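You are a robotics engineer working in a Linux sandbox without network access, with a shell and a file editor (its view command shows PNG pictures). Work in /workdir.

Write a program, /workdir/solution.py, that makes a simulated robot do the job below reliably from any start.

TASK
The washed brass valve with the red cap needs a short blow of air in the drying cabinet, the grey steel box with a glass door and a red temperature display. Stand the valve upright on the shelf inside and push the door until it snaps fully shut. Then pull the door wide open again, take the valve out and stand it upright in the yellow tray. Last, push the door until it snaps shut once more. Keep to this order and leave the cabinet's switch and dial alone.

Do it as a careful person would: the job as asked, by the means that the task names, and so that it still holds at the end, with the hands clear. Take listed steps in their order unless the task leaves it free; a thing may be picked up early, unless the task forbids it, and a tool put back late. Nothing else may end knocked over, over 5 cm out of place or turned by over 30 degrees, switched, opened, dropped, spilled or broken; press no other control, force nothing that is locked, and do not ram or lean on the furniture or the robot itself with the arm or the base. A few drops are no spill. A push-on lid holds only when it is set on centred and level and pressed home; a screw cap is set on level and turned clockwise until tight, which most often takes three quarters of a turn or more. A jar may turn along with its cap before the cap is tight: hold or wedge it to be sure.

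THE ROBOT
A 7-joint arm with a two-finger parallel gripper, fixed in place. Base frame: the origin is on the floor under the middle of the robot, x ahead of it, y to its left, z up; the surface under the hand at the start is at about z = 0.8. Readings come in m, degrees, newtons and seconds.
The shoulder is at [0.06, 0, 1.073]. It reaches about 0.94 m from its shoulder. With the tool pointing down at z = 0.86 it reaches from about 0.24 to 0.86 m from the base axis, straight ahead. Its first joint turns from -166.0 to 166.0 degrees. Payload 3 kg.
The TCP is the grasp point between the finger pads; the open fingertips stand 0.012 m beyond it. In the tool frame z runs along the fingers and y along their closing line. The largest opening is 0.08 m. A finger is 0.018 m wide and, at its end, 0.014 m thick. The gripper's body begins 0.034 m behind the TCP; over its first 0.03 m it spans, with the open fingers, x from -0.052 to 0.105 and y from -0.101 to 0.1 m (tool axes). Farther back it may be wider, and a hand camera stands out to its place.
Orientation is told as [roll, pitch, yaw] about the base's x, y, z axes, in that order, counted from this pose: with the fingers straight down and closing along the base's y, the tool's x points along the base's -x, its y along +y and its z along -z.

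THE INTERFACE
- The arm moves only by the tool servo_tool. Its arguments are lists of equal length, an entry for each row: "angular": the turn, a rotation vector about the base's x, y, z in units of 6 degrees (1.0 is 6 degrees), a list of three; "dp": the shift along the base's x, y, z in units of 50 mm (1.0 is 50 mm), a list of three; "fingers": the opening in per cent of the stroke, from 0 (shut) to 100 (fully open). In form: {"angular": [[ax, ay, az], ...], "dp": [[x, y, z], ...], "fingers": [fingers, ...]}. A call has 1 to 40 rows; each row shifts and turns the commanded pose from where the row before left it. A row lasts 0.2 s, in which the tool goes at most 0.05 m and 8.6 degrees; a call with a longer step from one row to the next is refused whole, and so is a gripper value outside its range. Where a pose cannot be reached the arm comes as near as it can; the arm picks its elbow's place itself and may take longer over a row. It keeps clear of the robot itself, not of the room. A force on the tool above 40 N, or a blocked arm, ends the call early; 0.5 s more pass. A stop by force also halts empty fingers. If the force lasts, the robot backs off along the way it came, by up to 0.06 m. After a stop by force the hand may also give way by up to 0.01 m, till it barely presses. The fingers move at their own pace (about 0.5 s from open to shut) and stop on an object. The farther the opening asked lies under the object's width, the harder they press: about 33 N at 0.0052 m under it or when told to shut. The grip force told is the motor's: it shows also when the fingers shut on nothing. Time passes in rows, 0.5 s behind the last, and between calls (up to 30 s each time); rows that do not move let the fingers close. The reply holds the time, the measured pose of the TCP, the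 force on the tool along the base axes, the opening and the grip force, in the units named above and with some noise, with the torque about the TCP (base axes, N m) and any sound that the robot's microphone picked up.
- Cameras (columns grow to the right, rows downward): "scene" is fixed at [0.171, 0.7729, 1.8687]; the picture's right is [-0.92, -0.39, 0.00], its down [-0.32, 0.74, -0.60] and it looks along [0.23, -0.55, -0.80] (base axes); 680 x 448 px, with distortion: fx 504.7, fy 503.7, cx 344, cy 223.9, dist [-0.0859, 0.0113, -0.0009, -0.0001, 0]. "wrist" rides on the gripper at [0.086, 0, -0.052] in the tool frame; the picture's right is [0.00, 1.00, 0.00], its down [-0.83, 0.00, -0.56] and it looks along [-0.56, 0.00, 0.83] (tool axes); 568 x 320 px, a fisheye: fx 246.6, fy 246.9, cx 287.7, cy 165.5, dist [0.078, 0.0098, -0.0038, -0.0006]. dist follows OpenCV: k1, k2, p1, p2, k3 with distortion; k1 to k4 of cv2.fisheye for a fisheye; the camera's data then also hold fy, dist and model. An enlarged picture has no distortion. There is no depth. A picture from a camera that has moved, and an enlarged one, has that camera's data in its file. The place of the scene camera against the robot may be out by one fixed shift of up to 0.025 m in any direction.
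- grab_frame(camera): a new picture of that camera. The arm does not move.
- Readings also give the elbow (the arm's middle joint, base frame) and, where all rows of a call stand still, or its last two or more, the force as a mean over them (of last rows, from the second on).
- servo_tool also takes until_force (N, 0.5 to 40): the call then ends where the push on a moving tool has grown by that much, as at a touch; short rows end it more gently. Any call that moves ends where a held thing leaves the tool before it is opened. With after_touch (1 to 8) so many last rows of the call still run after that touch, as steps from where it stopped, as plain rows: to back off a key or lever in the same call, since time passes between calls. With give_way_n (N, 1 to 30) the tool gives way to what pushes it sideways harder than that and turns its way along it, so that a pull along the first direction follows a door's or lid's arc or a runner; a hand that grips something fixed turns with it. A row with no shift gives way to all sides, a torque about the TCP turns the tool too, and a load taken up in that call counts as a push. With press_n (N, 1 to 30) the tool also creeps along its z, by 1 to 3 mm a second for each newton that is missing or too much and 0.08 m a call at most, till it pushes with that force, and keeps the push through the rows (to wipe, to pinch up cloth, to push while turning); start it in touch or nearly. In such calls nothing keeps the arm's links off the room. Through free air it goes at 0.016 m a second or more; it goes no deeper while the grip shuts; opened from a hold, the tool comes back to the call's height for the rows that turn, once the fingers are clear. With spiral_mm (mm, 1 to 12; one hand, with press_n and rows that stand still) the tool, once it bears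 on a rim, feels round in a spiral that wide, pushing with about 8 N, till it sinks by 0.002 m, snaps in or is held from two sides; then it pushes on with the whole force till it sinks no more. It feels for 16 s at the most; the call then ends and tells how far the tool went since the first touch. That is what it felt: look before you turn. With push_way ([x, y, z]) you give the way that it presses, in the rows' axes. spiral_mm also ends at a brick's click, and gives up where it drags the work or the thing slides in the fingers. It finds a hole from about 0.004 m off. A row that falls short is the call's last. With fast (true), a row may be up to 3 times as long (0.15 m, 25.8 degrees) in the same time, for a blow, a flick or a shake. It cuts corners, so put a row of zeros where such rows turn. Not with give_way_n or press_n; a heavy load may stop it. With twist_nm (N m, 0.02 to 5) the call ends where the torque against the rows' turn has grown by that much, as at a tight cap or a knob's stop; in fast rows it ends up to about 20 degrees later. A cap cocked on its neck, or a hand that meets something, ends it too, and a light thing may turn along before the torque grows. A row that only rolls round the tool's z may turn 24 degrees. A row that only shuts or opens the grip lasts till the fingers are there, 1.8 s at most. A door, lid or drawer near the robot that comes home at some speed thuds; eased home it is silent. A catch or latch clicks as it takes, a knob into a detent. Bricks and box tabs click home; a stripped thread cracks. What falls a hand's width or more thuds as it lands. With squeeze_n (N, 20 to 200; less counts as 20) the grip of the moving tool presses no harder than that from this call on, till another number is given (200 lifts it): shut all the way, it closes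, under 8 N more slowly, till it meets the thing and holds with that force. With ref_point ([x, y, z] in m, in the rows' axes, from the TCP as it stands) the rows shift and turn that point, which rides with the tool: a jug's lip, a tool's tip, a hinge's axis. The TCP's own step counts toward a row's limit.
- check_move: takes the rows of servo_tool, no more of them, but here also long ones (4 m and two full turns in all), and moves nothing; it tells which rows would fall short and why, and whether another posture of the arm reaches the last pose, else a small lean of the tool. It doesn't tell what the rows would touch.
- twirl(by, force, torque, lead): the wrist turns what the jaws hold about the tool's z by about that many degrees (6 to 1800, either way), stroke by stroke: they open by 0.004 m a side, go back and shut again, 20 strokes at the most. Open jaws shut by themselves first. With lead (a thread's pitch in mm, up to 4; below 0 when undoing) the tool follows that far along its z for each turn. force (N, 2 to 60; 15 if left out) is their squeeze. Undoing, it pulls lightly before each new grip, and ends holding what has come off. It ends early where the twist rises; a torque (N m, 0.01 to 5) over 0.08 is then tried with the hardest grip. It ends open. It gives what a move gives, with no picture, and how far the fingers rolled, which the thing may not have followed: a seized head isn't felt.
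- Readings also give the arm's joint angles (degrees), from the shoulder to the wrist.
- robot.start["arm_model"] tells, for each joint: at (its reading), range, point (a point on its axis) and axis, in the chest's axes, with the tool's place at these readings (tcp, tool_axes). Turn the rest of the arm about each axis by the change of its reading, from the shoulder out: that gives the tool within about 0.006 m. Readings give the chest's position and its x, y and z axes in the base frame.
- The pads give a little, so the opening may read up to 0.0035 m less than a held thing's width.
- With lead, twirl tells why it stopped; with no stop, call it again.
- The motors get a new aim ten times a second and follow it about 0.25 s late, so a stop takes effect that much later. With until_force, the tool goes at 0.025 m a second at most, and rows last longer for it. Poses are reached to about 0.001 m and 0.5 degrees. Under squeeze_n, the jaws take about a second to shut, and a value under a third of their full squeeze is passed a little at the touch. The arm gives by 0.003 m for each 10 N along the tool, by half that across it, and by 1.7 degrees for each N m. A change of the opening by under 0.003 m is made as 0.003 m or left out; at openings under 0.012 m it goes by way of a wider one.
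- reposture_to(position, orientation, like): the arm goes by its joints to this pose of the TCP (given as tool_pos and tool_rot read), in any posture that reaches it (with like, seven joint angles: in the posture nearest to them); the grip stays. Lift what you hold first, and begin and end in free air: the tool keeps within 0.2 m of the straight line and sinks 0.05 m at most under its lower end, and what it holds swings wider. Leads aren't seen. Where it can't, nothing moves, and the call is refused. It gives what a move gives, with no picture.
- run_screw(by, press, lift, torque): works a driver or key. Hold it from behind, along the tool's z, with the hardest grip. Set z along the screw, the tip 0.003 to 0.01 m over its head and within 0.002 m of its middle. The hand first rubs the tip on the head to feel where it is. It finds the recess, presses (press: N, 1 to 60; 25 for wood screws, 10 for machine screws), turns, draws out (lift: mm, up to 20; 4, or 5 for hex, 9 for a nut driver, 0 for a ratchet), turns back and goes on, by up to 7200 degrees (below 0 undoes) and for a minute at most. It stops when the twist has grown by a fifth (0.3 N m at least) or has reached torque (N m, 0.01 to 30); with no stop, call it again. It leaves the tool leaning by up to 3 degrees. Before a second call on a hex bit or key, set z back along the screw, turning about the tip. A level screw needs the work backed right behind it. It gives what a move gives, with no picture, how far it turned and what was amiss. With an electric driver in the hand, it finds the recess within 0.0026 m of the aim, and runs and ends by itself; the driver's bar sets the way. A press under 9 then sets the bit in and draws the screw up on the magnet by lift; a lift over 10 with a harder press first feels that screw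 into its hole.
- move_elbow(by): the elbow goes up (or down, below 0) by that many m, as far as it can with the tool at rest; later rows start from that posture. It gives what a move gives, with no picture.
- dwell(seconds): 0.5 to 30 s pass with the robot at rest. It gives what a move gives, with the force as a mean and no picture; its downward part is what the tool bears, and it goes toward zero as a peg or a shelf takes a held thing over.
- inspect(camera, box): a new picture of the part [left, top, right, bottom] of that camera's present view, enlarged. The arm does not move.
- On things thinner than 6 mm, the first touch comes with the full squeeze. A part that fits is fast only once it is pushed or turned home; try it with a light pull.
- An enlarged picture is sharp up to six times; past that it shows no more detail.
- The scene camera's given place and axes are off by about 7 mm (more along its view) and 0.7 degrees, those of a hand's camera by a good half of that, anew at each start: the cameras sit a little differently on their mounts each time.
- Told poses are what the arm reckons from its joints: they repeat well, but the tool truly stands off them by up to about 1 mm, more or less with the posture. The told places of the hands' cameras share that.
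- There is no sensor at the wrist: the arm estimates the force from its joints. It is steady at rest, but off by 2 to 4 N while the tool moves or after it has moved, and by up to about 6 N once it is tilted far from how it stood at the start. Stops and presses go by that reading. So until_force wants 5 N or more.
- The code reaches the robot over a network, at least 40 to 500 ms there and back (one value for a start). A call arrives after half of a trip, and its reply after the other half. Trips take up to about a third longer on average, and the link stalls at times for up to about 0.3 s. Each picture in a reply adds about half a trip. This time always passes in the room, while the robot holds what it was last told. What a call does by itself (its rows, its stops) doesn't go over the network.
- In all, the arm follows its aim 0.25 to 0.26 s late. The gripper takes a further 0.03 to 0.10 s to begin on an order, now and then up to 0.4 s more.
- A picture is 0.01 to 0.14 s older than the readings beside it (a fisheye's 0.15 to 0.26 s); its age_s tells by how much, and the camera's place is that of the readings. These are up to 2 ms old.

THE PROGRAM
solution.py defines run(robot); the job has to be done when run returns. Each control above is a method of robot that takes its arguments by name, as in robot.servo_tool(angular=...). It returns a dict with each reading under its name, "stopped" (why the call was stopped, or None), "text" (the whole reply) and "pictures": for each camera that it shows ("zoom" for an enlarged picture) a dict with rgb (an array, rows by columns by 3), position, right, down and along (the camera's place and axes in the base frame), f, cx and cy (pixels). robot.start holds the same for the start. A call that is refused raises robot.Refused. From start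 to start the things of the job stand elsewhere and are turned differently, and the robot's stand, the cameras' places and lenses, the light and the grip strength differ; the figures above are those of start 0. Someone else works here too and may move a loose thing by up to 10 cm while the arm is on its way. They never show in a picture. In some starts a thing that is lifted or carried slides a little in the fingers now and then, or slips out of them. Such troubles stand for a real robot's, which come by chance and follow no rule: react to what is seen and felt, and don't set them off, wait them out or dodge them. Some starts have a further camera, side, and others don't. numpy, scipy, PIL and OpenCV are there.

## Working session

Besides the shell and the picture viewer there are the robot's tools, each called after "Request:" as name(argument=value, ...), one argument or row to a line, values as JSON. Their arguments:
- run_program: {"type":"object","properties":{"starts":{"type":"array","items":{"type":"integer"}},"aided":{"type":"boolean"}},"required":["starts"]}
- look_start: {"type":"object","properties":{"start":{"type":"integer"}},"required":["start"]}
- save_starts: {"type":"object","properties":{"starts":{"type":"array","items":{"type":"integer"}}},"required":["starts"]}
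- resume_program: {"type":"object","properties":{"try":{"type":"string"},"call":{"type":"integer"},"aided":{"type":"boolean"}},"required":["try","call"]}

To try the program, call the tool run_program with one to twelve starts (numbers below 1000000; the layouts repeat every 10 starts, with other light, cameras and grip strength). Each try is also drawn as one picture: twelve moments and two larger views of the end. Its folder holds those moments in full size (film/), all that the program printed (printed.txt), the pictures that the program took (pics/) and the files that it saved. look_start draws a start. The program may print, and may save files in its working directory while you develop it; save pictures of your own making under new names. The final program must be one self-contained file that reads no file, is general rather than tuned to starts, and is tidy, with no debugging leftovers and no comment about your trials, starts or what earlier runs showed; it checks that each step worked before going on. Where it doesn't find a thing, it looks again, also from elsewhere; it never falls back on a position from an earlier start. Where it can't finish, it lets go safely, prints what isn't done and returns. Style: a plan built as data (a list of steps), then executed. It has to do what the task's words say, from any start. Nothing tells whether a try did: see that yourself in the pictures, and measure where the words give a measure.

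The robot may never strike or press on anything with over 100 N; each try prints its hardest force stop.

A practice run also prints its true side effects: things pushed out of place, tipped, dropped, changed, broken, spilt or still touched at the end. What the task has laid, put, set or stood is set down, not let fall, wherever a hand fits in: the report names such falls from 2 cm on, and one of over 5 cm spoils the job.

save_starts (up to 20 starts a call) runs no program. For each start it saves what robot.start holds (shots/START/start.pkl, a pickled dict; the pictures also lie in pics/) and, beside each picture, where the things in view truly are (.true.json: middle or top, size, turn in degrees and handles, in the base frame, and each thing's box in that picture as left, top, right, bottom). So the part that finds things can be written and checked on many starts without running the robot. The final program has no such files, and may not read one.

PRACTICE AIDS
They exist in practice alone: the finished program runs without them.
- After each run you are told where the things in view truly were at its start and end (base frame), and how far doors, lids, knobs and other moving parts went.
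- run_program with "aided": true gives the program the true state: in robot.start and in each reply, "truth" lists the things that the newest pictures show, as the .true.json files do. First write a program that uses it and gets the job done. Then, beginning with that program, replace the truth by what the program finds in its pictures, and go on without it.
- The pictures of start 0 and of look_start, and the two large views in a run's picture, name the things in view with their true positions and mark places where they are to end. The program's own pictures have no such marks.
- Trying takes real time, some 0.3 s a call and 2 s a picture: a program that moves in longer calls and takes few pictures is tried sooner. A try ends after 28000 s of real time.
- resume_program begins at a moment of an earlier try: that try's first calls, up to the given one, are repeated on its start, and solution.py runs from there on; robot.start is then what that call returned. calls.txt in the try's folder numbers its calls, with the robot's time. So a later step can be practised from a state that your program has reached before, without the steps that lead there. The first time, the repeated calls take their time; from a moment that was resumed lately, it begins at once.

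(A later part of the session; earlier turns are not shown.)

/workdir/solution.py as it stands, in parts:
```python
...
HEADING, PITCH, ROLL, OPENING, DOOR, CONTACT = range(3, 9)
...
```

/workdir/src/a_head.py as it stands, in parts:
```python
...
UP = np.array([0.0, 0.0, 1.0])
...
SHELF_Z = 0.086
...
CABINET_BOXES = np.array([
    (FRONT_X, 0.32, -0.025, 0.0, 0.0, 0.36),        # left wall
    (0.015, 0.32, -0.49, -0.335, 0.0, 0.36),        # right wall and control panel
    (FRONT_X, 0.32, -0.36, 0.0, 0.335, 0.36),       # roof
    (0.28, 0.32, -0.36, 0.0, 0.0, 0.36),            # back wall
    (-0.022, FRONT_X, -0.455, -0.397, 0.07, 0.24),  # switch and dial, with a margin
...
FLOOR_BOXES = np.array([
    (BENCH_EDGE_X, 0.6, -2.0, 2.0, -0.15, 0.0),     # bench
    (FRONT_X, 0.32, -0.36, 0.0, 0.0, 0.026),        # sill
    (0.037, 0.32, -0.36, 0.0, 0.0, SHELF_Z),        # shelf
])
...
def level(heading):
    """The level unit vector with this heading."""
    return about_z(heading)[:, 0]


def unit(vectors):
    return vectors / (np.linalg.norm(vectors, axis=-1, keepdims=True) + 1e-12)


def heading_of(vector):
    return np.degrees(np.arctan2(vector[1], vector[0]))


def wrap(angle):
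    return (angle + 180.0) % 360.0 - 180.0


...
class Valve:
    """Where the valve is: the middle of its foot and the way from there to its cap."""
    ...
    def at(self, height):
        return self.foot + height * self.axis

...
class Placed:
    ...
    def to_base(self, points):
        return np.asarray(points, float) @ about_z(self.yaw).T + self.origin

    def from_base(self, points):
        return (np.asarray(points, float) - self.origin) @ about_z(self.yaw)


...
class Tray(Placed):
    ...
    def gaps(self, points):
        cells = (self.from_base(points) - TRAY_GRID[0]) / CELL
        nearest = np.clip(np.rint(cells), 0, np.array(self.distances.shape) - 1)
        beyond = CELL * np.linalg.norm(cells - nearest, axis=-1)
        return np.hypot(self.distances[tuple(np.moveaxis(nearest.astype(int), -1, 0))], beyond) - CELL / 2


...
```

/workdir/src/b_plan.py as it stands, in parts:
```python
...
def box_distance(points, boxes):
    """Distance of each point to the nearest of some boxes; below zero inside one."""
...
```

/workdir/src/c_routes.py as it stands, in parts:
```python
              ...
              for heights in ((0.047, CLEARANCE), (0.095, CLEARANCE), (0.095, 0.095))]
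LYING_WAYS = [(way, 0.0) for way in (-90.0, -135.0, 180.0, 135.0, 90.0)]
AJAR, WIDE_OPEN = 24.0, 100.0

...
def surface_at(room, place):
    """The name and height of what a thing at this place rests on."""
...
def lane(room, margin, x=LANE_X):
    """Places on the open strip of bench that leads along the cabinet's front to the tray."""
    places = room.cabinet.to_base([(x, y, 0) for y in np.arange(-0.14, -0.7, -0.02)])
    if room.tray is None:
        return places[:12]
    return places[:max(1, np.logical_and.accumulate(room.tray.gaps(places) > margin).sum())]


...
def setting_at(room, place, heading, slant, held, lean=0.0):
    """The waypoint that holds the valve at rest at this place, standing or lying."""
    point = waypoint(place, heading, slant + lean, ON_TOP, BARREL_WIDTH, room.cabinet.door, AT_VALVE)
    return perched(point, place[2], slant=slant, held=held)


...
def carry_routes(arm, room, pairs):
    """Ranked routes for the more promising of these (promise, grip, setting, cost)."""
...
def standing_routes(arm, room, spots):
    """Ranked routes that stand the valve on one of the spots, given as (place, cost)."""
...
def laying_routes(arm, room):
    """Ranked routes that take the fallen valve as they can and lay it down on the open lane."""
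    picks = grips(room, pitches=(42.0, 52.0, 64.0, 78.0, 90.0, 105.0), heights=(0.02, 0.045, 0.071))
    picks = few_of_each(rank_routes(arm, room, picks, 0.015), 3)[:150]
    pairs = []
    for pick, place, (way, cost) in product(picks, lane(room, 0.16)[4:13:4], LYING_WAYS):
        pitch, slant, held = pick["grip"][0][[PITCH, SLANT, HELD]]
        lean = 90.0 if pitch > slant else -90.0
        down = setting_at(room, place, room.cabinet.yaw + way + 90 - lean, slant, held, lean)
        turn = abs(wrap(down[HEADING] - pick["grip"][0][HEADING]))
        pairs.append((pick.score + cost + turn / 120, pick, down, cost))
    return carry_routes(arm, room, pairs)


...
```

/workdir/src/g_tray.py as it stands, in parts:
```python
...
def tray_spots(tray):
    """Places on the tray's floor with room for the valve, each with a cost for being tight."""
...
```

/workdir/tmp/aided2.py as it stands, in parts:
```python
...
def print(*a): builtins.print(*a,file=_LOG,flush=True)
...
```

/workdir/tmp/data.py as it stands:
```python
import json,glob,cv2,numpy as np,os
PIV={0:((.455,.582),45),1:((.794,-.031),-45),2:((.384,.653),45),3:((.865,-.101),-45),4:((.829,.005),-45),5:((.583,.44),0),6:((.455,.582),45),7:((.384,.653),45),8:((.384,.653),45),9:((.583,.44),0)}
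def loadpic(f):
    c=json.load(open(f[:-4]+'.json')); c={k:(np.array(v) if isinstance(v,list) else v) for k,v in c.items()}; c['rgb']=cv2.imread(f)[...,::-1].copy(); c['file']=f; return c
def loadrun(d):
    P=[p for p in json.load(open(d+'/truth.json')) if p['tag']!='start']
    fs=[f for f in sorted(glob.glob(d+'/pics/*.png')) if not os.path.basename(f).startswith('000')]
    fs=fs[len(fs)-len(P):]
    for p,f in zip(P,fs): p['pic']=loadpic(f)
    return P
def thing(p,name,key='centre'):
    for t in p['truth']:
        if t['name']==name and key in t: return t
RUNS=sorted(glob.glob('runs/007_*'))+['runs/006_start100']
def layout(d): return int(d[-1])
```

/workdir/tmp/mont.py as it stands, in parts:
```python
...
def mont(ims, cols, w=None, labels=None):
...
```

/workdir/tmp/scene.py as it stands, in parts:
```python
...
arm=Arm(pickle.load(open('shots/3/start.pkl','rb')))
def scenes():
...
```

View /workdir/runs/007_start105/film.png

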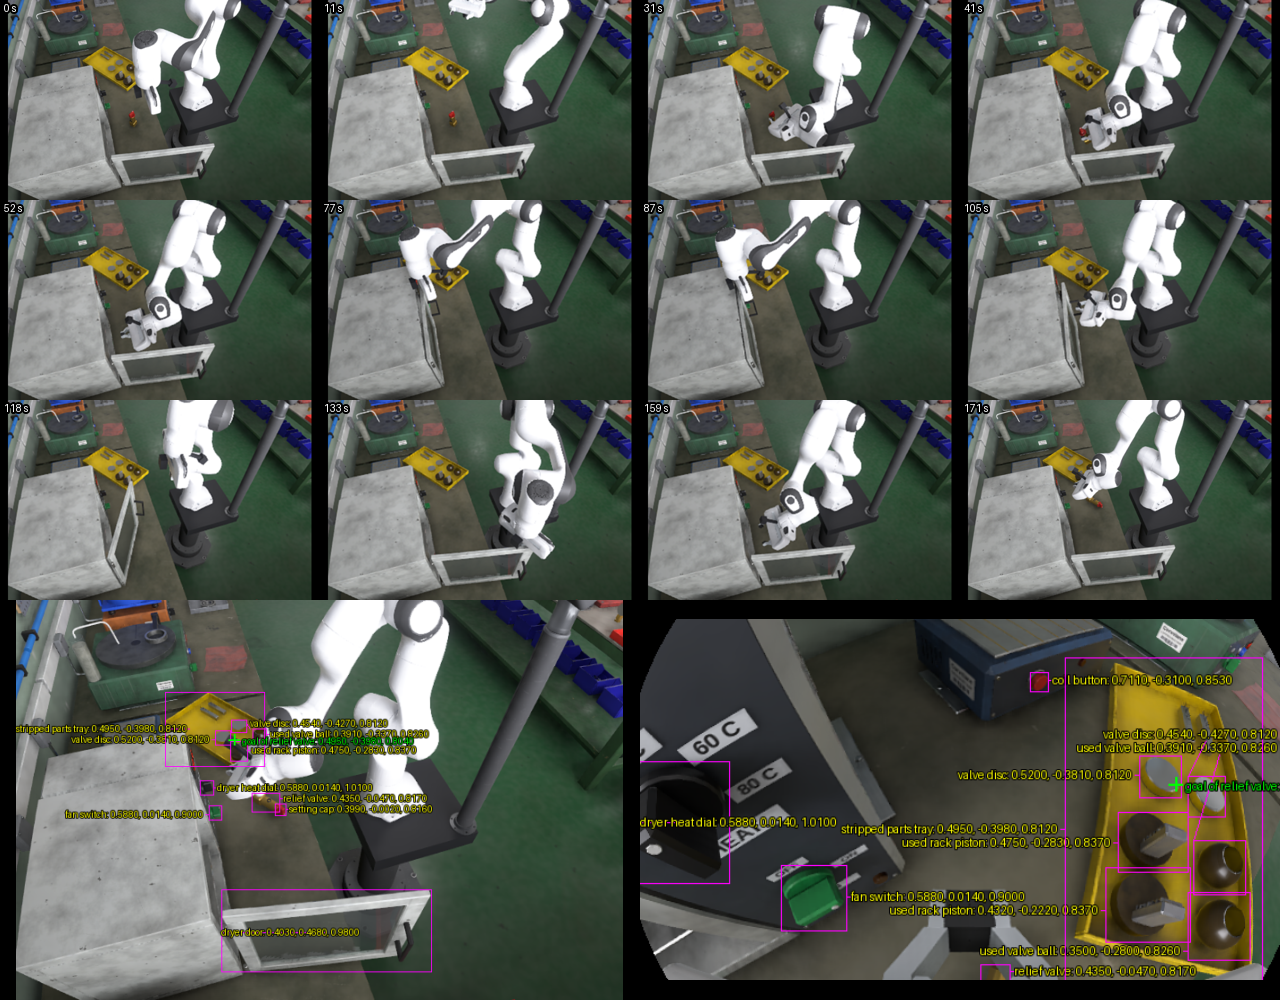

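```bash
cd /workdir && cat runs/007_start105/log.txt | cut -c1-260 | tail -75; cat tmp/mont.py
```

```text
  t 103.1 [0.5312, 0.1033, 0.9896] [0.4, 84.7, 154.1] F [-2.6, -2.7, 3.6] w 0.0117 39.8 [50.7, -2.5, -20.9, 155.0, -118.8, 71.0, -24.3] [([0.67, 0.263, 0.931], 0)] 
  t 105.1 [0.5205, 0.105, 0.9898] [0.4, 84.7, 152.3] F [2.3, -0.7, 4.3] w 0.0117 39.9 [51.5, -3.0, -19.7, 155.8, -115.3, 72.8, -24.9] [([0.67, 0.263, 0.931], 0)] 
  t 109.7 [0.4094, 0.1462, 0.99] [0.2, 84.6, 132.1] F [1.5, -3.9, 3.1] w 0.0117 39.7 [61.8, -1.1, -6.8, 153.6, -75.9, 91.3, -26.7] [([0.67, 0.263, 0.931], 0)] 
None
  t 111.2 [0.4099, 0.1474, 0.99] [0.2, 84.6, 132.1] F [3.1, -1.2, 2.7] w 0.0348 0.0 [61.8, -1.0, -6.7, 153.5, -75.9, 91.3, -26.7] [([0.67, 0.263, 0.931], 0)] 
('off',)
  t 112.5 [0.3627, 0.1986, 0.9901] [0.3, 84.5, 132.2] F [4.3, -0.5, 1.7] w 0.0348 0.0 [66.9, 2.1, -0.7, 149.3, -66.0, 96.4, -26.1] [([0.67, 0.263, 0.931], 0)] 
   joints-pred [-0.5 -0.3  0.4  0.1  0.1 -0.4 -0.2] pos err [-0.0004 -0.0005  0.0001]
route 2836 0.026881363478873224 0.0878430553674698 57.660838889362836 [ 64.5676 -33.3277 -10.1434 116.1721  -9.6866  94.5067  61.3392] 3 0.38608551025390625
  t 115.3 [0.3205, 0.2864, 1.2834] [-4.9, -7.2, 15.2] F [0.9, -1.0, -1.5] w 0.0348 0.0 [61.7, -31.3, -6.7, 118.6, -11.9, 90.3, 40.8] [([0.67, 0.263, 0.931], 0)] 
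   like [ 65.2 -31.5  -9.2 118.4 -13.1  90.8  42. ] off [-3.5  0.2  2.5  0.2  1.2 -0.5 -1.2] [ 0.0001  0.0001 -0.    ]
  t 116.6 [0.3119, 0.27, 1.3053] [0.3, -4.5, -6.4] F [0.3, -0.4, 0.3] w 0.0348 0.1 [64.0, -33.4, -9.9, 116.3, -9.3, 94.3, 61.1] [([0.67, 0.263, 0.931], 0)] 
   like [ 64.6 -33.3 -10.1 116.2  -9.7  94.5  61.3] off [-0.6 -0.1  0.2  0.1  0.4 -0.2 -0.2] [-0.0005 -0.0001  0.0002]
   truth ajar [([0.67, 0.263, 0.931], 0, None, -171.0), ([0.515, 0.271, 0.98], None, 24.0, None), ([0.495, -0.398, 0.804], None, None, -55.0)]
  t 118.2 [0.3122, 0.27, 1.3051] [0.2, -4.5, -6.2] F [0.3, -0.3, 0.4] w 0.0 31.1 [64.0, -33.4, -9.9, 116.3, -9.3, 94.3, 60.9] [([0.67, 0.263, 0.931], 0)] 
route 2024 0.6490221825881335 0.022000009298324585 32.80112454813388 [ 62.6394 -22.7774 -39.4268 118.2907 -14.4636  80.0033  52.2998] 3 1.2056100368499756
  t 120.7 [0.3788, 0.2845, 1.3173] [14.4, -7.4, -0.5] F [-1.4, -0.1, -0.2] w 0.0 31.0 [69.2, -33.4, -20.6, 116.8, -7.8, 79.0, 50.2] [([0.67, 0.263, 0.931], 0)] 
   like [ 67.4 -33.3 -19.4 117.   -7.   78.6  49.3] off [ 1.8 -0.1 -1.2 -0.2 -0.8  0.4  0.9] [ 0.0001 -0.0001 -0.0002]
  t 122.7 [0.5102, 0.1281, 1.1944] [0.1, 0.0, -24.2] F [0.2, -0.5, -1.5] w 0.0 30.2 [58.9, -21.7, -36.4, 118.4, -12.8, 79.6, 51.1] [([0.67, 0.263, 0.931], 0)] 
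   like [ 62.6 -22.8 -39.4 118.3 -14.5  80.   52.3] off [-3.7  1.1  3.   0.1  1.7 -0.4 -1.2] [-0.0005  0.0011  0.0004]
('ready',)
  t 124.7 [0.5113, 0.1253, 1.1441] [0.1, 0.0, -24.3] F [-1.3, -0.5, 0.6] w 0.0 31.4 [57.5, -20.9, -37.1, 125.2, -13.0, 72.1, 50.5] [([0.67, 0.263, 0.931], 0)] 
   joints-pred [-1.   0.3  0.7  0.   0.4 -0.2 -0.6] pos err [ 0.0006 -0.0017  0.0001]
('sweep',)
  t 132.8 [0.2639, 0.4671, 1.1432] [-0.1, 0.0, 26.6] F [0.5, -1.5, 0.4] w 0.0 30.8 [79.9, -9.3, -12.6, 118.1, -2.2, 71.0, 41.5] [([0.67, 0.263, 0.931], 0)] 
   joints-pred [-2.1  0.   1.9  0.1  0.3 -0.1 -0.4] pos err [ 0.0009 -0.0009 -0.0008]
('off',)
  t 134.2 [0.2596, 0.4425, 1.2034] [0.0, -0.1, 26.6] F [-0.2, -1.4, -0.7] w 0.0 31.3 [82.1, -14.3, -14.5, 114.3, -3.7, 79.5, 42.2] [([0.67, 0.263, 0.931], 0)] 
   joints-pred [ 2.4 -0.2 -2.3  0.1 -0.7 -0.1  0.4] pos err [ 0.0009 -0.0009 -0.0006]
route 2836 0.026881363478873224 0.0878430553674698 57.660838889362836 [ 64.5676 -33.3277 -10.1434 116.1721  -9.6866  94.5067  61.3392] 2 0.3593785762786865
  t 136.1 [0.3124, 0.2697, 1.3044] [0.2, -4.8, -6.6] F [0.0, -0.9, 0.6] w 0.0 30.8 [64.4, -33.5, -10.0, 116.5, -9.7, 94.1, 61.5] [([0.67, 0.263, 0.931], 0)] 
   like [ 64.6 -33.3 -10.1 116.2  -9.7  94.5  61.3] off [-0.2 -0.2  0.1  0.3 -0.  -0.4  0.2] [ 0.     -0.0004 -0.0007]
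   truth door100 [([0.67, 0.263, 0.931], 0, None, -171.0), ([0.403, 0.468, 0.98], None, 101.0, None), ([0.495, -0.398, 0.804], None, None, -55.0)]
route 3762 0.03145623983034031 0.11760940635204316 54.76745168738741 [ 33.0371 -38.4721 -58.8801 119.2325 -29.4242  90.016   26.6718] 2 0.3594541549682617
  t 138.4 [0.4637, -0.0049, 1.2599] [0.6, -0.7, -25.4] F [-0.6, 0.0, -0.1] w 0.0 31.0 [49.2, -36.2, -34.7, 117.9, -19.8, 92.0, 44.3] [([0.67, 0.263, 0.931], 0)] 
   like [ 48.7 -36.  -34.4 117.9 -19.6  92.1  44.1] off [ 0.5 -0.2 -0.3  0.  -0.2 -0.1  0.2] [ 0.0001 -0.0003 -0.    ]
  t 140.7 [0.3928, -0.3023, 1.1618] [0.1, 6.5, -42.3] F [-0.4, -0.4, 0.6] w 0.0 30.8 [35.5, -40.7, -59.8, 119.1, -31.3, 91.0, 28.4] [([0.67, 0.263, 0.931], 0)] 
   like [ 33.  -38.5 -58.9 119.2 -29.4  90.   26.7] off [ 2.5 -2.2 -0.9 -0.1 -1.9  1.   1.7] [ 0.0014  0.0008 -0.0007]
   truth tray [([0.67, 0.263, 0.931], 0, None, -171.0), ([0.403, 0.468, 0.98], None, 101.0, None), ([0.495, -0.398, 0.804], None, None, -55.0), ([0.495, -0.398, 0.812], 0, None, -55.0)]
route 3091 0.0711246428321547 0.17332896041870116 44.903519319444314 [  62.5143  -46.7293 -117.3076   78.6663   16.5155   94.8496   74.0965] 2 0.37883591651916504
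  t 144.5 [0.3606, -0.5444, 1.1238] [0.2, 59.7, -132.4] F [-1.6, -0.7, 2.9] w 0.0 31.1 [62.8, -46.0, -118.3, 78.8, 17.4, 94.9, 73.5] [([0.67, 0.263, 0.931], 0)] 
   like [  62.5  -46.7 -117.3   78.7   16.5   94.8   74.1] off [ 0.3  0.7 -1.   0.1  0.9  0.1 -0.6] [-0.0003  0.0001  0.0003]
   truth tray2 [([0.67, 0.263, 0.931], 0, None, -171.0), ([0.403, 0.468, 0.98], None, 101.0, None), ([0.495, -0.398, 0.804], None, None, -55.0), ([0.495, -0.398, 0.812], 0, None, -55.0)]
[(array([ 0.6007, -0.4705,  0.804 ]), np.float64(0.0388687553634705)), (array([ 0.6236, -0.5033,  0.804 ]), np.float64(0.03953444938255181)), (array([ 0.5892, -0.4541,  0.804 ]), np.float64(0.04444386675340761)), (array([ 0.6122, -0.4869,  0.804 ]), np.float64
  t 146.4 [0.3607, -0.5444, 1.1238] [0.2, 59.7, -132.4] F [-1.6, -0.7, 3.0] w 0.0801 0.1 [62.9, -46.0, -118.3, 78.8, 17.4, 94.9, 73.5] [([0.67, 0.263, 0.931], 0)] 
route 103 2.018802081549782 0.007427815556526184 15.786418591735018 [  50.946    -1.1349  -17.4129  142.5142 -121.1719   35.3325  -37.0388] 3 2.3829505443573
  t 150.3 [0.5093, -0.428, 1.1603] [20.8, 25.9, -89.8] F [-0.5, -0.3, 1.6] w 0.0801 0.0 [66.2, -41.7, -96.9, 91.1, -8.9, 78.7, 61.6] [([0.67, 0.263, 0.931], 0)] 
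   like [ 66.2 -42.4 -96.4  91.   -9.5  78.8  62. ] off [ 0.   0.7 -0.5  0.1  0.6 -0.1 -0.4] [-0.0001  0.0002  0.0001]
  t 152.6 [0.6261, -0.2503, 1.2468] [21.5, -15.8, -54.3] F [0.5, -1.9, 1.0] w 0.0801 0.1 [68.1, -36.1, -75.1, 103.4, -33.2, 61.3, 48.8] [([0.67, 0.263, 0.931], 0)] 
   like [ 69.5 -38.8 -74.5 103.2 -36.3  62.7  50.6] off [-1.4  2.7 -0.6  0.2  3.1 -1.4 -1.8] [-0.0005 -0.0018 -0.    ]
  t 154.1 [0.6477, 0.03, 1.3411] [-11.4, -51.7, 8.4] F [1.4, -0.5, 1.7] w 0.0801 0.1 [68.8, -32.8, -50.9, 115.8, -60.2, 44.0, 37.8] [([0.67, 0.263, 0.931], 0)] 
   like [ 72.8 -35.2 -52.7 115.3 -63.2  46.6  39.1] off [-4.   2.4  1.8  0.5  3.  -2.6 -1.3] [-0.0004 -0.0003  0.0005]
  t 156.4 [0.4936, 0.3343, 1.352] [-70.2, -35.0, 99.2] F [1.2, -0.8, 3.8] w 0.0801 0.1 [75.7, -31.7, -30.5, 127.6, -89.6, 30.7, 27.5] [([0.67, 0.263, 0.931], 0)] 
   like [ 76.  -31.7 -30.8 127.5 -90.   30.6  27.7] off [-0.3 -0.   0.3  0.1  0.4  0.1 -0.2] [ 0.     -0.0012 -0.    ]
  t 159.5 [0.53, 0.2636, 0.9851] [-0.3, 63.2, 179.8] F [1.8, -1.4, 1.6] w 0.0801 0.1 [51.0, -1.1, -17.3, 142.5, -121.4, 35.5, -36.6] [([0.67, 0.263, 0.931], 0)] 
   like [  50.9   -1.1  -17.4  142.5 -121.2   35.3  -37. ] off [ 0.1  0.   0.1 -0.  -0.2  0.2  0.4] [ 0.      0.0006 -0.    ]
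   truth view [([0.67, 0.263, 0.931], 0, None, -171.0), ([0.403, 0.468, 0.98], None, 101.0, None), ([0.495, -0.398, 0.804], None, None, -55.0)]
('ready',)
  t 161.1 [0.6146, 0.2628, 0.9853] [1.0, 62.9, -179.2] F [0.3, -0.8, 2.5] w 0.0801 0.1 [46.3, 10.3, -19.4, 127.8, -124.2, 27.6, -36.5] [([0.67, 0.263, 0.931], 0)] 
   joints-pred [-0.7 -0.   0.8 -0.   0.5  0.2 -0.9] pos err [-0.0002 -0.0002  0.0002]
   truth ready [([0.67, 0.263, 0.931], 0, None, -171.0), ([0.403, 0.468, 0.98], None, 101.0, None), ([0.495, -0.398, 0.804], None, None, -55.0)]
('grip',)
  t 163.0 [0.668, 0.2625, 0.9581] [0.9, 63.0, -179.2] F [1.3, -1.6, 2.9] w 0.0801 0.1 [42.6, 20.6, -18.9, 117.3, -128.0, 24.2, -31.9] [([0.67, 0.263, 0.931], 0)] 
   joints-pred [-0.3 -0.1  0.3  0.1  0.4  0.3 -0.8] pos err [-0.0002 -0.0005  0.0002]
  t 164.6 [0.6681, 0.2626, 0.9583] [0.5, 62.6, -179.5] F [1.4, -0.8, 3.1] w 0.0294 40.1 [42.4, 20.6, -18.9, 117.2, -127.7, 23.6, -32.1] [([0.67, 0.262, 0.931], 0)] 
   truth held [([0.67, 0.262, 0.931], 0, None, -171.0), ([0.403, 0.468, 0.98], None, 101.0, None), ([0.495, -0.398, 0.804], None, None, -55.0)]
('lift',)
  t 165.9 [0.6684, 0.2631, 0.9781] [0.5, 62.5, -179.6] F [1.2, -1.0, -1.1] w 0.0294 39.8 [42.7, 18.5, -19.5, 117.3, -124.8, 22.3, -36.1] [([0.671, 0.263, 0.951], 0)] 
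   joints-pred [-0.1  0.  -0.  -0.2  1.  -0.6 -1.3] pos err [0.0002 0.0001 0.0002]
('clear',)
  t 167.7 [0.5302, 0.2628, 0.9785] [0.6, 62.6, -179.5] F [1.5, -0.9, -1.1] w 0.0294 40.1 [48.5, -0.2, -15.0, 142.3, -121.4, 35.2, -36.5] [([0.532, 0.263, 0.951], 0)] 
   joints-pred [-1.2 -0.1  1.  -0.1  0.7 -0.5 -0.9] pos err [ 0.0002 -0.0002  0.0006]
   truth clear [([0.533, 0.262, 0.951], 0, None, -171.0), ([0.403, 0.468, 0.98], None, 101.0, None), ([0.495, -0.398, 0.804], None, None, -55.0)]
('near',)
  t 171.2 [0.5133, -0.058, 0.9734] [0.6, 62.7, 146.7] F [2.0, -0.5, 1.6] w 0.0 28.6 [29.0, -14.7, -31.7, 157.8, -126.7, 41.4, -37.2] [([0.435, -0.047, 0.817], 90)] ['stopped in row 14: the held thing left the tool; the commanded pose is now the measured one']
import cv2, numpy as np, sys
def mont(ims, cols, w=None, labels=None):
    H=max(i.shape[0] for i in ims); W=max(i.shape[1] for i in ims)
    rows=(len(ims)+cols-1)//cols
    out=np.zeros((rows*H,cols*W,3),np.uint8)
    for k,i in enumerate(ims):
        r,c=divmod(k,cols)
        out[r*H:r*H+i.shape[0],c*W:c*W+i.shape[1]]=i
        if labels: cv2.putText(out,str(labels[k]),(c*W+5,r*H+20),0,0.6,(0,255,255),2)
    if w: out=cv2.resize(out,(w,int(out.shape[0]*w/out.shape[1])),interpolation=cv2.INTER_AREA)
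    return out
if __name__=='__main__':
    cv2.imwrite(sys.argv[1],mont([cv2.imread(f) for f in sys.argv[3:]],int(sys.argv[2]),labels=[f[-28:] for f in sys.argv[3:]]))
```

```bash
cd /workdir && cat > tmp/rec0.py <<'EOF'
exec(open('tmp/scene.py').read())
# which lying directions on the open lane can be stood up again?
part=int(sys.argv[1])
for k,room in list(scenes().items())[part::2]:
    c=room.cabinet
    L=lane(room,0.16); print('layout',k,'robot',c.from_base(arm.shoulder)[:2],'lane',len(L))
    bench=[(p,0) for p in lane(room,0.09)[2:14:4]]
    for place in L[4:13:8]:
        out=[]
        for way in range(-135,181,45):
            a=level(c.yaw+way); room.valve=Valve(place+0.017*UP-0.05*a,a); t=time.time()
            rs=standing_routes(arm,room,bench)
            out.append('%4d:%s'%(way,'%.1f'%rs[0].score if rs else ' - '))
        print('   y %.2f'%c.from_base(place)[1],' '.join(out),flush=True)
EOF
export OMP_NUM_THREADS=1 OPENBLAS_NUM_THREADS=1; (timeout 560 python tmp/rec0.py 0 > tmp/r0.txt 2>&1 &) ; timeout 560 python tmp/rec0.py 1 > tmp/r1.txt 2>&1; sleep 5; cat tmp/r0.txt tmp/r1.txt
```

```text
layout 0 robot [-0.694 -0.141] lane 8
   y -0.22 -135:1.0  -90:0.9  -45:0.9    0:2.2   45:1.5   90:1.1  135:0.9  180:1.1
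layout 2 robot [-0.693 -0.237] lane 9
   y -0.22 -135:0.9  -90:0.9  -45:0.9    0:2.2   45:1.2   90:1.1  135:1.0  180:1.1
layout 4 robot [-0.54  -0.552] lane 10
   y -0.22 -135:1.0  -90:0.9  -45:0.9    0:2.2   45:1.0   90:1.1  135:1.0  180:1.1
layout 6 robot [-0.691 -0.138] lane 12
   y -0.22 -135:1.1  -90:0.9  -45:0.9    0:2.2   45:1.5   90:1.0  135:0.9  180:1.0
layout 1 robot [-0.542 -0.504] lane 3
layout 3 robot [-0.64  -0.503] lane 6
   y -0.22 -135:1.0  -90:0.9  -45:0.9    0:2.2   45:1.0   90:1.1  135:0.9  180:1.1
layout 5 robot [-0.523 -0.443] lane 13
   y -0.22 -135:1.4  -90:1.0  -45:1.1    0:2.4   45:1.2   90:1.3  135:1.3  180:1.4
   y -0.38 -135:1.9  -90:2.9  -45: -     0: -    45:2.6   90:1.3  135:1.6  180:2.0
layout 7 robot [-0.693 -0.235] lane 6
   y -0.22 -135:1.0  -90:1.0  -45:0.9    0:2.3   45:1.3   90:1.1  135:0.9  180:1.1
layout 9 robot [-0.524 -0.444] lane 8
   y -0.22 -135:1.4  -90:1.1  -45:1.1    0:2.4   45:1.2   90:1.4  135:1.3  180:1.4
```

```bash
cd /workdir && python - <<'EOF'
import re
s=open('src/c_routes.py').read()
s=s.replace('''LYING_WAYS = [(way, 0.0) for way in (-90.0, -135.0, 180.0, 135.0, 90.0)]
''','''LYING_WAYS = (-135.0, -90.0, -45.0, 45.0, 90.0, 135.0, 180.0)
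''')
old=s[s.index('    pairs = []\n    for pick, place, (way, cost)'):s.index('    return carry_routes(arm, room, pairs)')]
s=s.replace(old,'''    pairs = []
    for pick, place, way in product(picks, lane(room, 0.14)[:6][::-3], LYING_WAYS):
        pitch, slant, held = pick["grip"][0][[PITCH, SLANT, HELD]]
        lean = 90.0 if pitch > slant else -90.0
        down = setting_at(room, place, room.cabinet.yaw + way + 90 - lean, slant, held, lean)
        turn = abs(wrap(down[HEADING] - pick["grip"][0][HEADING]))
        pairs.append((pick.score + turn / 120, pick, down, 0.0))
''')
open('src/c_routes.py','w').write(s)
EOF
cat > tmp/fall.py <<'EOF'
def sample_fall(room,kind,rng):
    c=room.cabinet
    for _ in range(5000):
        if kind=='bench':
            mid=c.to_base([rng.uniform(-0.2,0.0),rng.uniform(-0.62,-0.05),0.017]); a=level(rng.uniform(-180,180))
            v=Valve(mid-0.058*a,a)
        elif kind=='shelf':
            a=level(c.yaw+rng.normal(0,60)); foot=c.to_base([rng.uniform(0.045,0.11),-0.18+rng.normal(0,.015),SHELF_Z+0.017]); v=Valve(foot,a)
            if c.from_base(v.at(0.045))[0]<0.045: continue
        elif kind=='lean':
            lean=rng.uniform(15,45); h=c.yaw+rng.normal(0,20); a=np.cos(np.radians(lean))*UP+np.sin(np.radians(lean))*level(h)
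            # touches the shelf edge
            t=(SHELF_Z+0.018*np.sin(np.radians(lean))-0.012)/a[2]
            p=c.to_base([0.037-0.018*np.cos(np.radians(lean)),-0.18+rng.normal(0,.03),0]); p[2]=c.origin[2]+0.012+t*a[2]
            v=Valve(p-t*a,a)
            if t>0.112: continue
            return v
        elif kind=='tray':
            sp=tray_spots(room.tray); p=sp[rng.integers(len(sp))][0]+np.r_[rng.normal(0,.02,2),0]; a=level(rng.uniform(-180,180))
            for tilt in (0,8,16,24):
                b=unit(a+np.tan(np.radians(tilt))*UP); v=Valve(p+0.017*UP,b)
                if room.tray.gaps(v.at(np.linspace(0.01,0.11,8)[:,None])).min()>0.012: return v
            continue
        pts=v.at(np.linspace(0.012,0.104,8)[:,None])[None]
        loc=c.from_base(pts)
        g=min(box_distance(loc,CABINET_BOXES).min(),box_distance(loc,FLOOR_BOXES[1:] if kind=='bench' else FLOOR_BOXES[:1]).min(),room.gaps(pts,np.array([100.])).min())
        if g>0.015 and (kind!='bench' or surface_at(room,v.at(0.058))[0]=='bench'): return v
def say(room,v): 
    c=room.cabinet; return 'mid %s way %4.0f lean %2.0f'%(c.from_base(v.at(0.058)),wrap(heading_of(v.axis)-c.yaw),v.lean)
EOF
cat > tmp/rec1.py <<'EOF'
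exec(open('tmp/scene.py').read()); exec(open('tmp/fall.py').read())
part=int(sys.argv[1]); kind=sys.argv[2]; N=int(sys.argv[3])
for k,room in list(scenes().items())[part::2]:
    c=room.cabinet; rng=np.random.default_rng(k)
    bench=[(p,0) for p in lane(room,0.09)[:8][::-3]]
    for n in range(N):
        room.valve=v=sample_fall(room,kind,rng); t=time.time()
        rs=standing_routes(arm,room,bench); how='stand'
        if not rs: rs=laying_routes(arm,room); how='lay'
        print(k,kind,n,say(room,v),'->',(how+' %.1f gap %.3f'%(rs[0].score,rs[0].gap)) if rs else 'NONE','%.0fs'%(time.time()-t),flush=True)
EOF
export OMP_NUM_THREADS=1 OPENBLAS_NUM_THREADS=1; for p in 0 1; do (for kind in shelf lean tray; do python tmp/rec1.py $p $kind 3; done > tmp/r$p.txt 2>&1 &) ; done; sleep 240; cat tmp/r0.txt tmp/r1.txt | sort -k2,2 -k1,1n
```

```text
0 lean 0 mid [-0.002 -0.16   0.06 ] way   -3 lean 34 -> stand 1.0 gap 0.023 3s
0 lean 1 mid [ 0.013 -0.168  0.068] way  -11 lean 15 -> stand 1.6 gap 0.011 3s
0 lean 2 mid [ 0.    -0.209  0.061] way   19 lean 33 -> stand 1.1 gap 0.017 3s
1 lean 0 mid [ 0.003 -0.176  0.062] way   16 lean 30 -> stand 1.1 gap 0.030 3s
1 lean 1 mid [-0.01  -0.176  0.057] way   12 lean 40 -> stand 0.9 gap 0.030 3s
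1 lean 2 mid [ 0.013 -0.164  0.068] way    1 lean 16 -> stand 0.9 gap 0.030 3s
2 lean 0 mid [ 0.009 -0.19   0.065] way  -10 lean 23 -> stand 1.2 gap 0.015 3s
2 lean 1 mid [ 0.014 -0.15   0.067] way   36 lean 18 -> stand 1.4 gap 0.024 3s
2 lean 2 mid [ 0.011 -0.174  0.066] way   15 lean 21 -> stand 1.2 gap 0.024 3s
3 lean 0 mid [ 0.015 -0.162  0.067] way  -51 lean 18 -> stand 2.0 gap 0.006 3s
3 lean 1 mid [-0.    -0.183  0.061] way   -9 lean 32 -> stand 0.7 gap 0.030 3s
3 lean 2 mid [ 0.003 -0.204  0.063] way   -5 lean 29 -> stand 0.7 gap 0.030 3s
4 lean 0 mid [ 0.013 -0.176  0.067] way  -33 lean 17 -> stand 1.4 gap 0.014 3s
4 lean 1 mid [-0.01  -0.23   0.057] way    3 lean 39 -> stand 0.9 gap 0.022 3s
4 lean 2 mid [ 0.001 -0.134  0.062] way    5 lean 31 -> stand 1.0 gap 0.020 3s
5 lean 0 mid [-0.006 -0.173  0.057] way  -26 lean 39 -> stand 1.2 gap 0.017 3s
5 lean 1 mid [ 0.009 -0.181  0.065] way   23 lean 24 -> stand 1.2 gap 0.030 3s
5 lean 2 mid [ 0.006 -0.153  0.064] way  -16 lean 27 -> stand 1.2 gap 0.030 3s
6 lean 0 mid [ 0.005 -0.268  0.062] way   36 lean 31 -> stand 1.7 gap 0.014 3s
6 lean 1 mid [ 0.008 -0.178  0.064] way  -25 lean 26 -> stand 1.2 gap 0.024 3s
6 lean 2 mid [-0.001 -0.172  0.059] way   27 lean 35 -> stand 1.2 gap 0.030 3s
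7 lean 0 mid [-0.002 -0.191  0.06 ] way    6 lean 34 -> stand 1.0 gap 0.030 3s
7 lean 1 mid [ 0.01  -0.208  0.066] way   -9 lean 22 -> stand 1.1 gap 0.017 3s
7 lean 2 mid [ 0.014 -0.198  0.068] way   27 lean 15 -> stand 1.5 gap 0.012 3s
8 lean 0 mid [ 0.009 -0.215  0.065] way  -27 lean 25 -> stand 1.2 gap 0.024 3s
8 lean 1 mid [ 0.001 -0.163  0.057] way  -46 lean 39 -> stand 1.5 gap 0.030 3s
8 lean 2 mid [ 0.005 -0.156  0.063] way   18 lean 28 -> stand 1.2 gap 0.024 3s
9 lean 0 mid [-0.006 -0.206  0.058] way   23 lean 38 -> stand 1.3 gap 0.019 3s
9 lean 1 mid [ 0.008 -0.127  0.063] way  -41 lean 28 -> stand 1.9 gap 0.013 3s
9 lean 2 mid [ 0.016 -0.16   0.068] way   50 lean 15 -> lay 2.1 gap 0.006 1s
0 shelf 0 mid [ 0.12  -0.163  0.103] way    8 lean 90 -> lay 1.3 gap 0.019 3s
0 shelf 1 mid [ 0.156 -0.168  0.103] way    6 lean 90 -> lay 1.6 gap 0.009 2s
0 shelf 2 mid [ 0.104 -0.134  0.103] way   78 lean 90 -> NONE 0s
1 shelf 0 mid [ 0.161 -0.155  0.103] way   21 lean 90 -> lay 2.3 gap 0.007 2s
1 shelf 1 mid [ 0.077 -0.23   0.103] way  -78 lean 90 -> lay 2.3 gap 0.014 1s
1 shelf 2 mid [ 0.121 -0.205  0.103] way  -32 lean 90 -> lay 1.6 gap 0.010 2s
2 shelf 0 mid [ 0.121 -0.175  0.103] way   11 lean 90 -> lay 1.2 gap 0.019 3s
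2 shelf 1 mid [ 0.036 -0.195  0.103] way -146 lean 90 -> stand 1.7 gap 0.019 4s
2 shelf 2 mid [ 0.103 -0.195  0.103] way  -20 lean 90 -> lay 1.1 gap 0.019 3s
3 shelf 0 mid [ 0.099 -0.216  0.103] way  -34 lean 90 -> lay 1.1 gap 0.018 3s
3 shelf 1 mid [ 0.139 -0.213  0.103] way  -17 lean 90 -> lay 1.2 gap 0.017 2s
3 shelf 2 mid [ 0.117 -0.207  0.103] way  -23 lean 90 -> lay 1.1 gap 0.019 3s
4 shelf 0 mid [ 0.123 -0.192  0.103] way  -39 lean 90 -> lay 2.1 gap 0.006 2s
4 shelf 1 mid [ 0.129 -0.143  0.103] way   40 lean 90 -> lay 1.8 gap 0.017 2s
4 shelf 2 mid [ 0.102 -0.239  0.103] way  -37 lean 90 -> lay 1.0 gap 0.019 2s
5 shelf 0 mid [ 0.136 -0.227  0.103] way  -48 lean 90 -> lay 2.4 gap 0.014 2s
5 shelf 1 mid [ 0.101 -0.154  0.103] way   25 lean 90 -> lay 1.8 gap 0.015 3s
5 shelf 2 mid [ 0.096 -0.2    0.103] way  -33 lean 90 -> lay 1.7 gap 0.005 3s
6 shelf 0 mid [ 0.093 -0.167  0.103] way   63 lean 90 -> lay 2.5 gap 0.008 1s
6 shelf 1 mid [ 0.146 -0.168  0.103] way   -8 lean 90 -> lay 1.5 gap 0.014 2s
6 shelf 2 mid [ 0.098 -0.139  0.103] way   39 lean 90 -> lay 1.4 gap 0.018 2s
7 shelf 0 mid [ 0.161 -0.184  0.103] way    0 lean 90 -> lay 2.0 gap 0.004 2s
7 shelf 1 mid [ 0.099 -0.241  0.103] way  -53 lean 90 -> lay 1.6 gap 0.019 2s
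7 shelf 2 mid [ 0.156 -0.184  0.103] way    4 lean 90 -> lay 1.6 gap 0.009 2s
8 shelf 0 mid [ 0.095 -0.257  0.103] way -104 lean 90 -> NONE 0s
8 shelf 1 mid [ 0.156 -0.204  0.103] way  -21 lean 90 -> lay 1.7 gap 0.007 2s
8 shelf 2 mid [ 0.1   -0.215  0.103] way  -57 lean 90 -> lay 2.2 gap 0.016 2s
9 shelf 0 mid [ 0.102 -0.248  0.103] way  -48 lean 90 -> lay 1.7 gap 0.019 2s
9 shelf 1 mid [ 0.136 -0.15   0.103] way   39 lean 90 -> lay 2.4 gap 0.016 1s
9 shelf 2 mid [ 0.157 -0.161  0.103] way   26 lean 90 -> lay 2.5 gap 0.006 1s
0 tray 0 mid [-0.07  -0.796  0.037] way  148 lean 74 -> NONE 0s
0 tray 1 mid [-0.014 -0.841  0.021] way  -29 lean 90 -> NONE 0s
0 tray 2 mid [-0.017 -0.751  0.037] way  146 lean 74 -> NONE 0s
1 tray 0 mid [-0.123 -0.784  0.037] way -153 lean 74 -> stand 2.1 gap 0.009 4s
1 tray 1 mid [-0.144 -0.641  0.045] way  163 lean 66 -> stand 3.1 gap 0.004 3s
1 tray 2 mid [-0.091 -0.746  0.029] way  137 lean 82 -> stand 3.2 gap 0.005 3s
2 tray 0 mid [-0.146 -0.663  0.021] way  168 lean 90 -> stand 2.3 gap 0.007 3s
2 tray 1 mid [-0.227 -0.686  0.037] way -157 lean 74 -> stand 1.8 gap 0.005 3s
2 tray 2 mid [-0.141 -0.615  0.045] way  -22 lean 66 -> stand 1.2 gap 0.017 3s
3 tray 0 mid [-0.163 -0.511  0.037] way   38 lean 74 -> stand 1.7 gap 0.007 3s
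3 tray 1 mid [-0.198 -0.549  0.021] way   77 lean 90 -> stand 2.2 gap 0.005 3s
3 tray 2 mid [-0.231 -0.538  0.021] way   99 lean 90 -> NONE 0s
4 tray 0 mid [-0.157 -0.719  0.037] way -105 lean 74 -> lay 1.7 gap 0.011 2s
4 tray 1 mid [-0.209 -0.804  0.037] way  154 lean 74 -> NONE 0s
4 tray 2 mid [-0.246 -0.62   0.045] way -170 lean 66 -> stand 2.0 gap 0.013 3s
5 tray 0 mid [-0.005 -0.919  0.021] way  -77 lean 90 -> stand 3.6 gap 0.005 2s
5 tray 1 mid [-0.039 -0.958  0.045] way  171 lean 66 -> stand 1.9 gap 0.017 3s
5 tray 2 mid [ 0.02  -0.881  0.037] way   -2 lean 74 -> stand 3.1 gap 0.013 3s
6 tray 0 mid [-0.143 -0.695  0.037] way   18 lean 74 -> stand 1.5 gap 0.019 3s
6 tray 1 mid [-0.222 -0.641  0.037] way  128 lean 74 -> stand 1.5 gap 0.007 3s
6 tray 2 mid [-0.211 -0.679  0.037] way -150 lean 74 -> stand 2.1 gap 0.008 3s
7 tray 0 mid [-0.159 -0.711  0.045] way  137 lean 66 -> stand 2.6 gap 0.007 3s
7 tray 1 mid [-0.192 -0.607  0.037] way -116 lean 74 -> stand 2.3 gap 0.005 3s
7 tray 2 mid [-0.137 -0.504  0.029] way   61 lean 82 -> lay 2.3 gap 0.013 2s
8 tray 0 mid [-0.101 -1.047  0.037] way -138 lean 74 -> NONE 0s
8 tray 1 mid [-0.132 -1.027  0.037] way -155 lean 74 -> NONE 0s
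8 tray 2 mid [-0.089 -0.906  0.021] way  -12 lean 90 -> NONE 0s
9 tray 0 mid [-0.123 -0.772  0.037] way  100 lean 74 -> stand 3.0 gap 0.008 3s
9 tray 1 mid [-0.172 -0.755  0.037] way  130 lean 74 -> stand 3.4 gap 0.005 3s
9 tray 2 mid [-0.067 -0.892  0.037] way   -5 lean 74 -> stand 2.4 gap 0.005 3s
```

```bash
cd /workdir && export OMP_NUM_THREADS=1 OPENBLAS_NUM_THREADS=1; (python tmp/rec1.py 0 bench 20 > tmp/r0.txt 2>&1 &) ; python tmp/rec1.py 1 bench 20 > tmp/r1.txt 2>&1; sleep 20; cat tmp/r0.txt tmp/r1.txt | grep -c stand;  cat tmp/r0.txt tmp/r1.txt | grep -v stand | sort -k1,1n
```

```text
140
0 bench 1 mid [-0.079 -0.204  0.017] way  -29 lean 90 -> lay 0.7 gap 0.024 3s
0 bench 12 mid [-0.084 -0.45   0.017] way   18 lean 90 -> NONE 1s
0 bench 19 mid [-0.17  -0.066  0.017] way   96 lean 90 -> lay 0.7 gap 0.024 3s
0 bench 7 mid [-0.056 -0.321  0.017] way -113 lean 90 -> lay 2.9 gap 0.004 1s
0 bench 8 mid [-0.103 -0.113  0.017] way  112 lean 90 -> lay 0.7 gap 0.024 3s
1 bench 11 mid [-0.035 -0.115  0.017] way  103 lean 90 -> lay 2.8 gap 0.005 1s
1 bench 14 mid [-0.055 -0.247  0.017] way   21 lean 90 -> lay 0.8 gap 0.024 3s
1 bench 15 mid [-0.132 -0.31   0.017] way  -64 lean 90 -> lay 0.8 gap 0.024 3s
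1 bench 18 mid [-0.127 -0.364  0.017] way   -2 lean 90 -> NONE 0s
1 bench 8 mid [-0.056 -0.144  0.017] way  -33 lean 90 -> lay 0.8 gap 0.024 3s
2 bench 12 mid [-0.109 -0.108  0.017] way   76 lean 90 -> lay 0.7 gap 0.024 3s
2 bench 13 mid [-0.123 -0.065  0.017] way  -12 lean 90 -> NONE 0s
2 bench 17 mid [-0.05  -0.293  0.017] way   -3 lean 90 -> lay 0.8 gap 0.024 3s
2 bench 4 mid [-0.073 -0.069  0.017] way   21 lean 90 -> lay 1.6 gap 0.018 3s
2 bench 5 mid [-0.098 -0.112  0.017] way   54 lean 90 -> lay 0.7 gap 0.024 3s
2 bench 8 mid [-0.03  -0.253  0.017] way  -78 lean 90 -> lay 2.1 gap 0.015 3s
3 bench 1 mid [-0.009 -0.458  0.017] way   99 lean 90 -> NONE 0s
3 bench 16 mid [-0.066 -0.239  0.017] way   54 lean 90 -> lay 1.0 gap 0.018 3s
3 bench 18 mid [-0.122 -0.403  0.017] way -167 lean 90 -> NONE 0s
3 bench 19 mid [-0.037 -0.153  0.017] way  -43 lean 90 -> lay 1.0 gap 0.020 4s
3 bench 2 mid [-0.014 -0.502  0.017] way   92 lean 90 -> NONE 0s
3 bench 5 mid [-0.063 -0.153  0.017] way   20 lean 90 -> lay 0.7 gap 0.024 3s
4 bench 1 mid [-0.091 -0.106  0.017] way   37 lean 90 -> lay 0.7 gap 0.024 3s
4 bench 12 mid [-0.192 -0.098  0.017] way   59 lean 90 -> lay 0.7 gap 0.024 3s
4 bench 13 mid [-0.13  -0.066  0.017] way   20 lean 90 -> lay 1.5 gap 0.024 3s
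4 bench 17 mid [-0.042 -0.266  0.017] way  -49 lean 90 -> lay 0.9 gap 0.024 3s
4 bench 19 mid [-0.071 -0.409  0.017] way   45 lean 90 -> lay 1.5 gap 0.016 3s
4 bench 5 mid [-0.011 -0.241  0.017] way  -87 lean 90 -> NONE 0s
5 bench 0 mid [-0.113 -0.065  0.017] way  143 lean 90 -> lay 2.1 gap 0.015 3s
5 bench 11 mid [-0.063 -0.356  0.017] way -100 lean 90 -> lay 2.5 gap 0.013 2s
5 bench 12 mid [-0.072 -0.559  0.017] way   69 lean 90 -> lay 1.5 gap 0.019 3s
5 bench 16 mid [-0.038 -0.533  0.017] way   77 lean 90 -> lay 1.6 gap 0.016 2s
5 bench 18 mid [-0.074 -0.087  0.017] way  153 lean 90 -> lay 2.3 gap 0.014 2s
5 bench 4 mid [-0.039 -0.44   0.017] way -126 lean 90 -> NONE 0s
5 bench 9 mid [-0.12  -0.086  0.017] way   20 lean 90 -> lay 1.3 gap 0.024 3s
6 bench 1 mid [-0.125 -0.057  0.017] way    3 lean 90 -> lay 2.2 gap 0.016 3s
6 bench 15 mid [-0.074 -0.247  0.017] way  -11 lean 90 -> lay 0.7 gap 0.024 4s
6 bench 17 mid [-0.026 -0.26   0.017] way  -81 lean 90 -> lay 2.3 gap 0.013 2s
6 bench 18 mid [-0.095 -0.507  0.017] way  -18 lean 90 -> lay 1.4 gap 0.013 3s
6 bench 2 mid [-0.065 -0.432  0.017] way   20 lean 90 -> lay 1.9 gap 0.011 2s
6 bench 3 mid [-0.198 -0.062  0.017] way   73 lean 90 -> lay 0.8 gap 0.024 3s
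6 bench 6 mid [-0.083 -0.438  0.017] way  -74 lean 90 -> lay 1.3 gap 0.014 3s
6 bench 7 mid [-0.006 -0.463  0.017] way   98 lean 90 -> NONE 0s
7 bench 0 mid [-0.075 -0.109  0.017] way   54 lean 90 -> lay 0.7 gap 0.024 3s
7 bench 10 mid [-0.079 -0.256  0.017] way   19 lean 90 -> lay 0.7 gap 0.024 3s
7 bench 13 mid [-0.031 -0.081  0.017] way  101 lean 90 -> NONE 0s
7 bench 16 mid [-0.175 -0.069  0.017] way   12 lean 90 -> lay 1.7 gap 0.024 3s
7 bench 7 mid [-0.098 -0.137  0.017] way    6 lean 90 -> lay 0.8 gap 0.024 3s
7 bench 9 mid [-0.124 -0.062  0.017] way  -12 lean 90 -> NONE 0s
8 bench 1 mid [-0.042 -0.124  0.017] way  -84 lean 90 -> lay 2.7 gap 0.004 2s
8 bench 12 mid [-0.19  -0.075  0.017] way   35 lean 90 -> lay 0.9 gap 0.024 3s
8 bench 5 mid [-0.115 -0.474  0.017] way  -12 lean 90 -> lay 0.7 gap 0.024 3s
9 bench 10 mid [-0.047 -0.437  0.017] way -111 lean 90 -> NONE 0s
9 bench 11 mid [-0.081 -0.281  0.017] way  -83 lean 90 -> lay 1.0 gap 0.017 3s
9 bench 13 mid [-0.185 -0.616  0.017] way -115 lean 90 -> NONE 0s
9 bench 14 mid [-0.044 -0.312  0.017] way   42 lean 90 -> lay 2.0 gap 0.018 3s
9 bench 16 mid [-0.079 -0.169  0.017] way   38 lean 90 -> lay 0.8 gap 0.024 3s
9 bench 18 mid [-0.098 -0.303  0.017] way   25 lean 90 -> lay 1.0 gap 0.024 3s
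9 bench 3 mid [-0.043 -0.44   0.017] way   74 lean 90 -> NONE 0s
9 bench 5 mid [-0.023 -0.1    0.017] way   75 lean 90 -> lay 2.4 gap 0.016 3s
```

```bash
cd /workdir && cat > tmp/t.py <<'EOF'
import sys; sys.path.insert(0,'tmp')
from data import *; from mont import mont
ims=[];lab=[]
for d in ('runs/007_start105','runs/007_start104'):
    P=loadrun(d)
    for p in P:
        if p['tag'] in('held','clear','near','over') and len(ims)<(4 if d[-1]=='5' else 8):
            t=thing(p,'relief valve'); ims.append(p['pic']['rgb'][...,::-1].copy()); lab.append(d[-3:]+p['tag'])
            print(d[-3:],p['tag'],p['tool_pos'],p['tool_rot'],t and {k:t[k] for k in t if k in('centre','tilt','yaw','axis','turn')}, thing(p,'setting cap') and thing(p,'setting cap')['centre'])
print(t)
cv2.imwrite('tmp/m.png',mont(ims,2,labels=lab))
EOF
python tmp/t.py
```

```text
105 held [0.4658, 0.1119, 0.8719] [0.8, 74.8, 121.0] {'centre': [0.467, 0.111, 0.845], 'yaw': 132.0, 'tilt': 0} [0.467, 0.111, 0.903]
105 clear [0.4659, 0.1114, 0.9654] [0.8, 74.8, 120.9] {'centre': [0.463, 0.117, 0.928], 'yaw': 132.0, 'tilt': 9} [0.467, 0.11, 0.985]
105 near [0.53, 0.2583, 0.9799] [-0.5, 75.0, 179.5] {'centre': [0.524, 0.258, 0.943], 'yaw': -169.0, 'tilt': 9} [0.532, 0.258, 1.0]
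105 over [0.6816, 0.2589, 0.9793] [-0.5, 75.0, 179.4] {'centre': [0.676, 0.259, 0.943], 'yaw': -169.0, 'tilt': 9} [0.684, 0.259, 1.0]
104 held [0.5773, -0.0118, 0.8715] [-0.9, 75.3, 102.7] {'centre': [0.578, -0.013, 0.845], 'yaw': -167.0, 'tilt': 0} [0.577, -0.013, 0.903]
104 clear [0.5773, -0.0125, 0.9655] [-0.8, 75.2, 102.7] {'centre': [0.578, -0.014, 0.939], 'yaw': -167.0, 'tilt': 0} [0.578, -0.014, 0.997]
104 near [0.6636, -0.086, 0.9797] [-0.6, 75.3, 134.2] {'centre': [0.665, -0.087, 0.953], 'yaw': -136.0, 'tilt': 0} [0.664, -0.087, 1.011]
104 over [0.7713, -0.1935, 0.9796] [-0.8, 75.3, 134.0] {'centre': [0.772, -0.194, 0.953], 'yaw': -136.0, 'tilt': 0} [0.772, -0.195, 1.011]
{'name': 'relief valve', 'centre': [0.772, -0.194, 0.953], 'size': [0.034, 0.034, 0.09], 'yaw': -136.0, 'tilt': 0, 'foot_top_z': [0.908, 0.998]}
```

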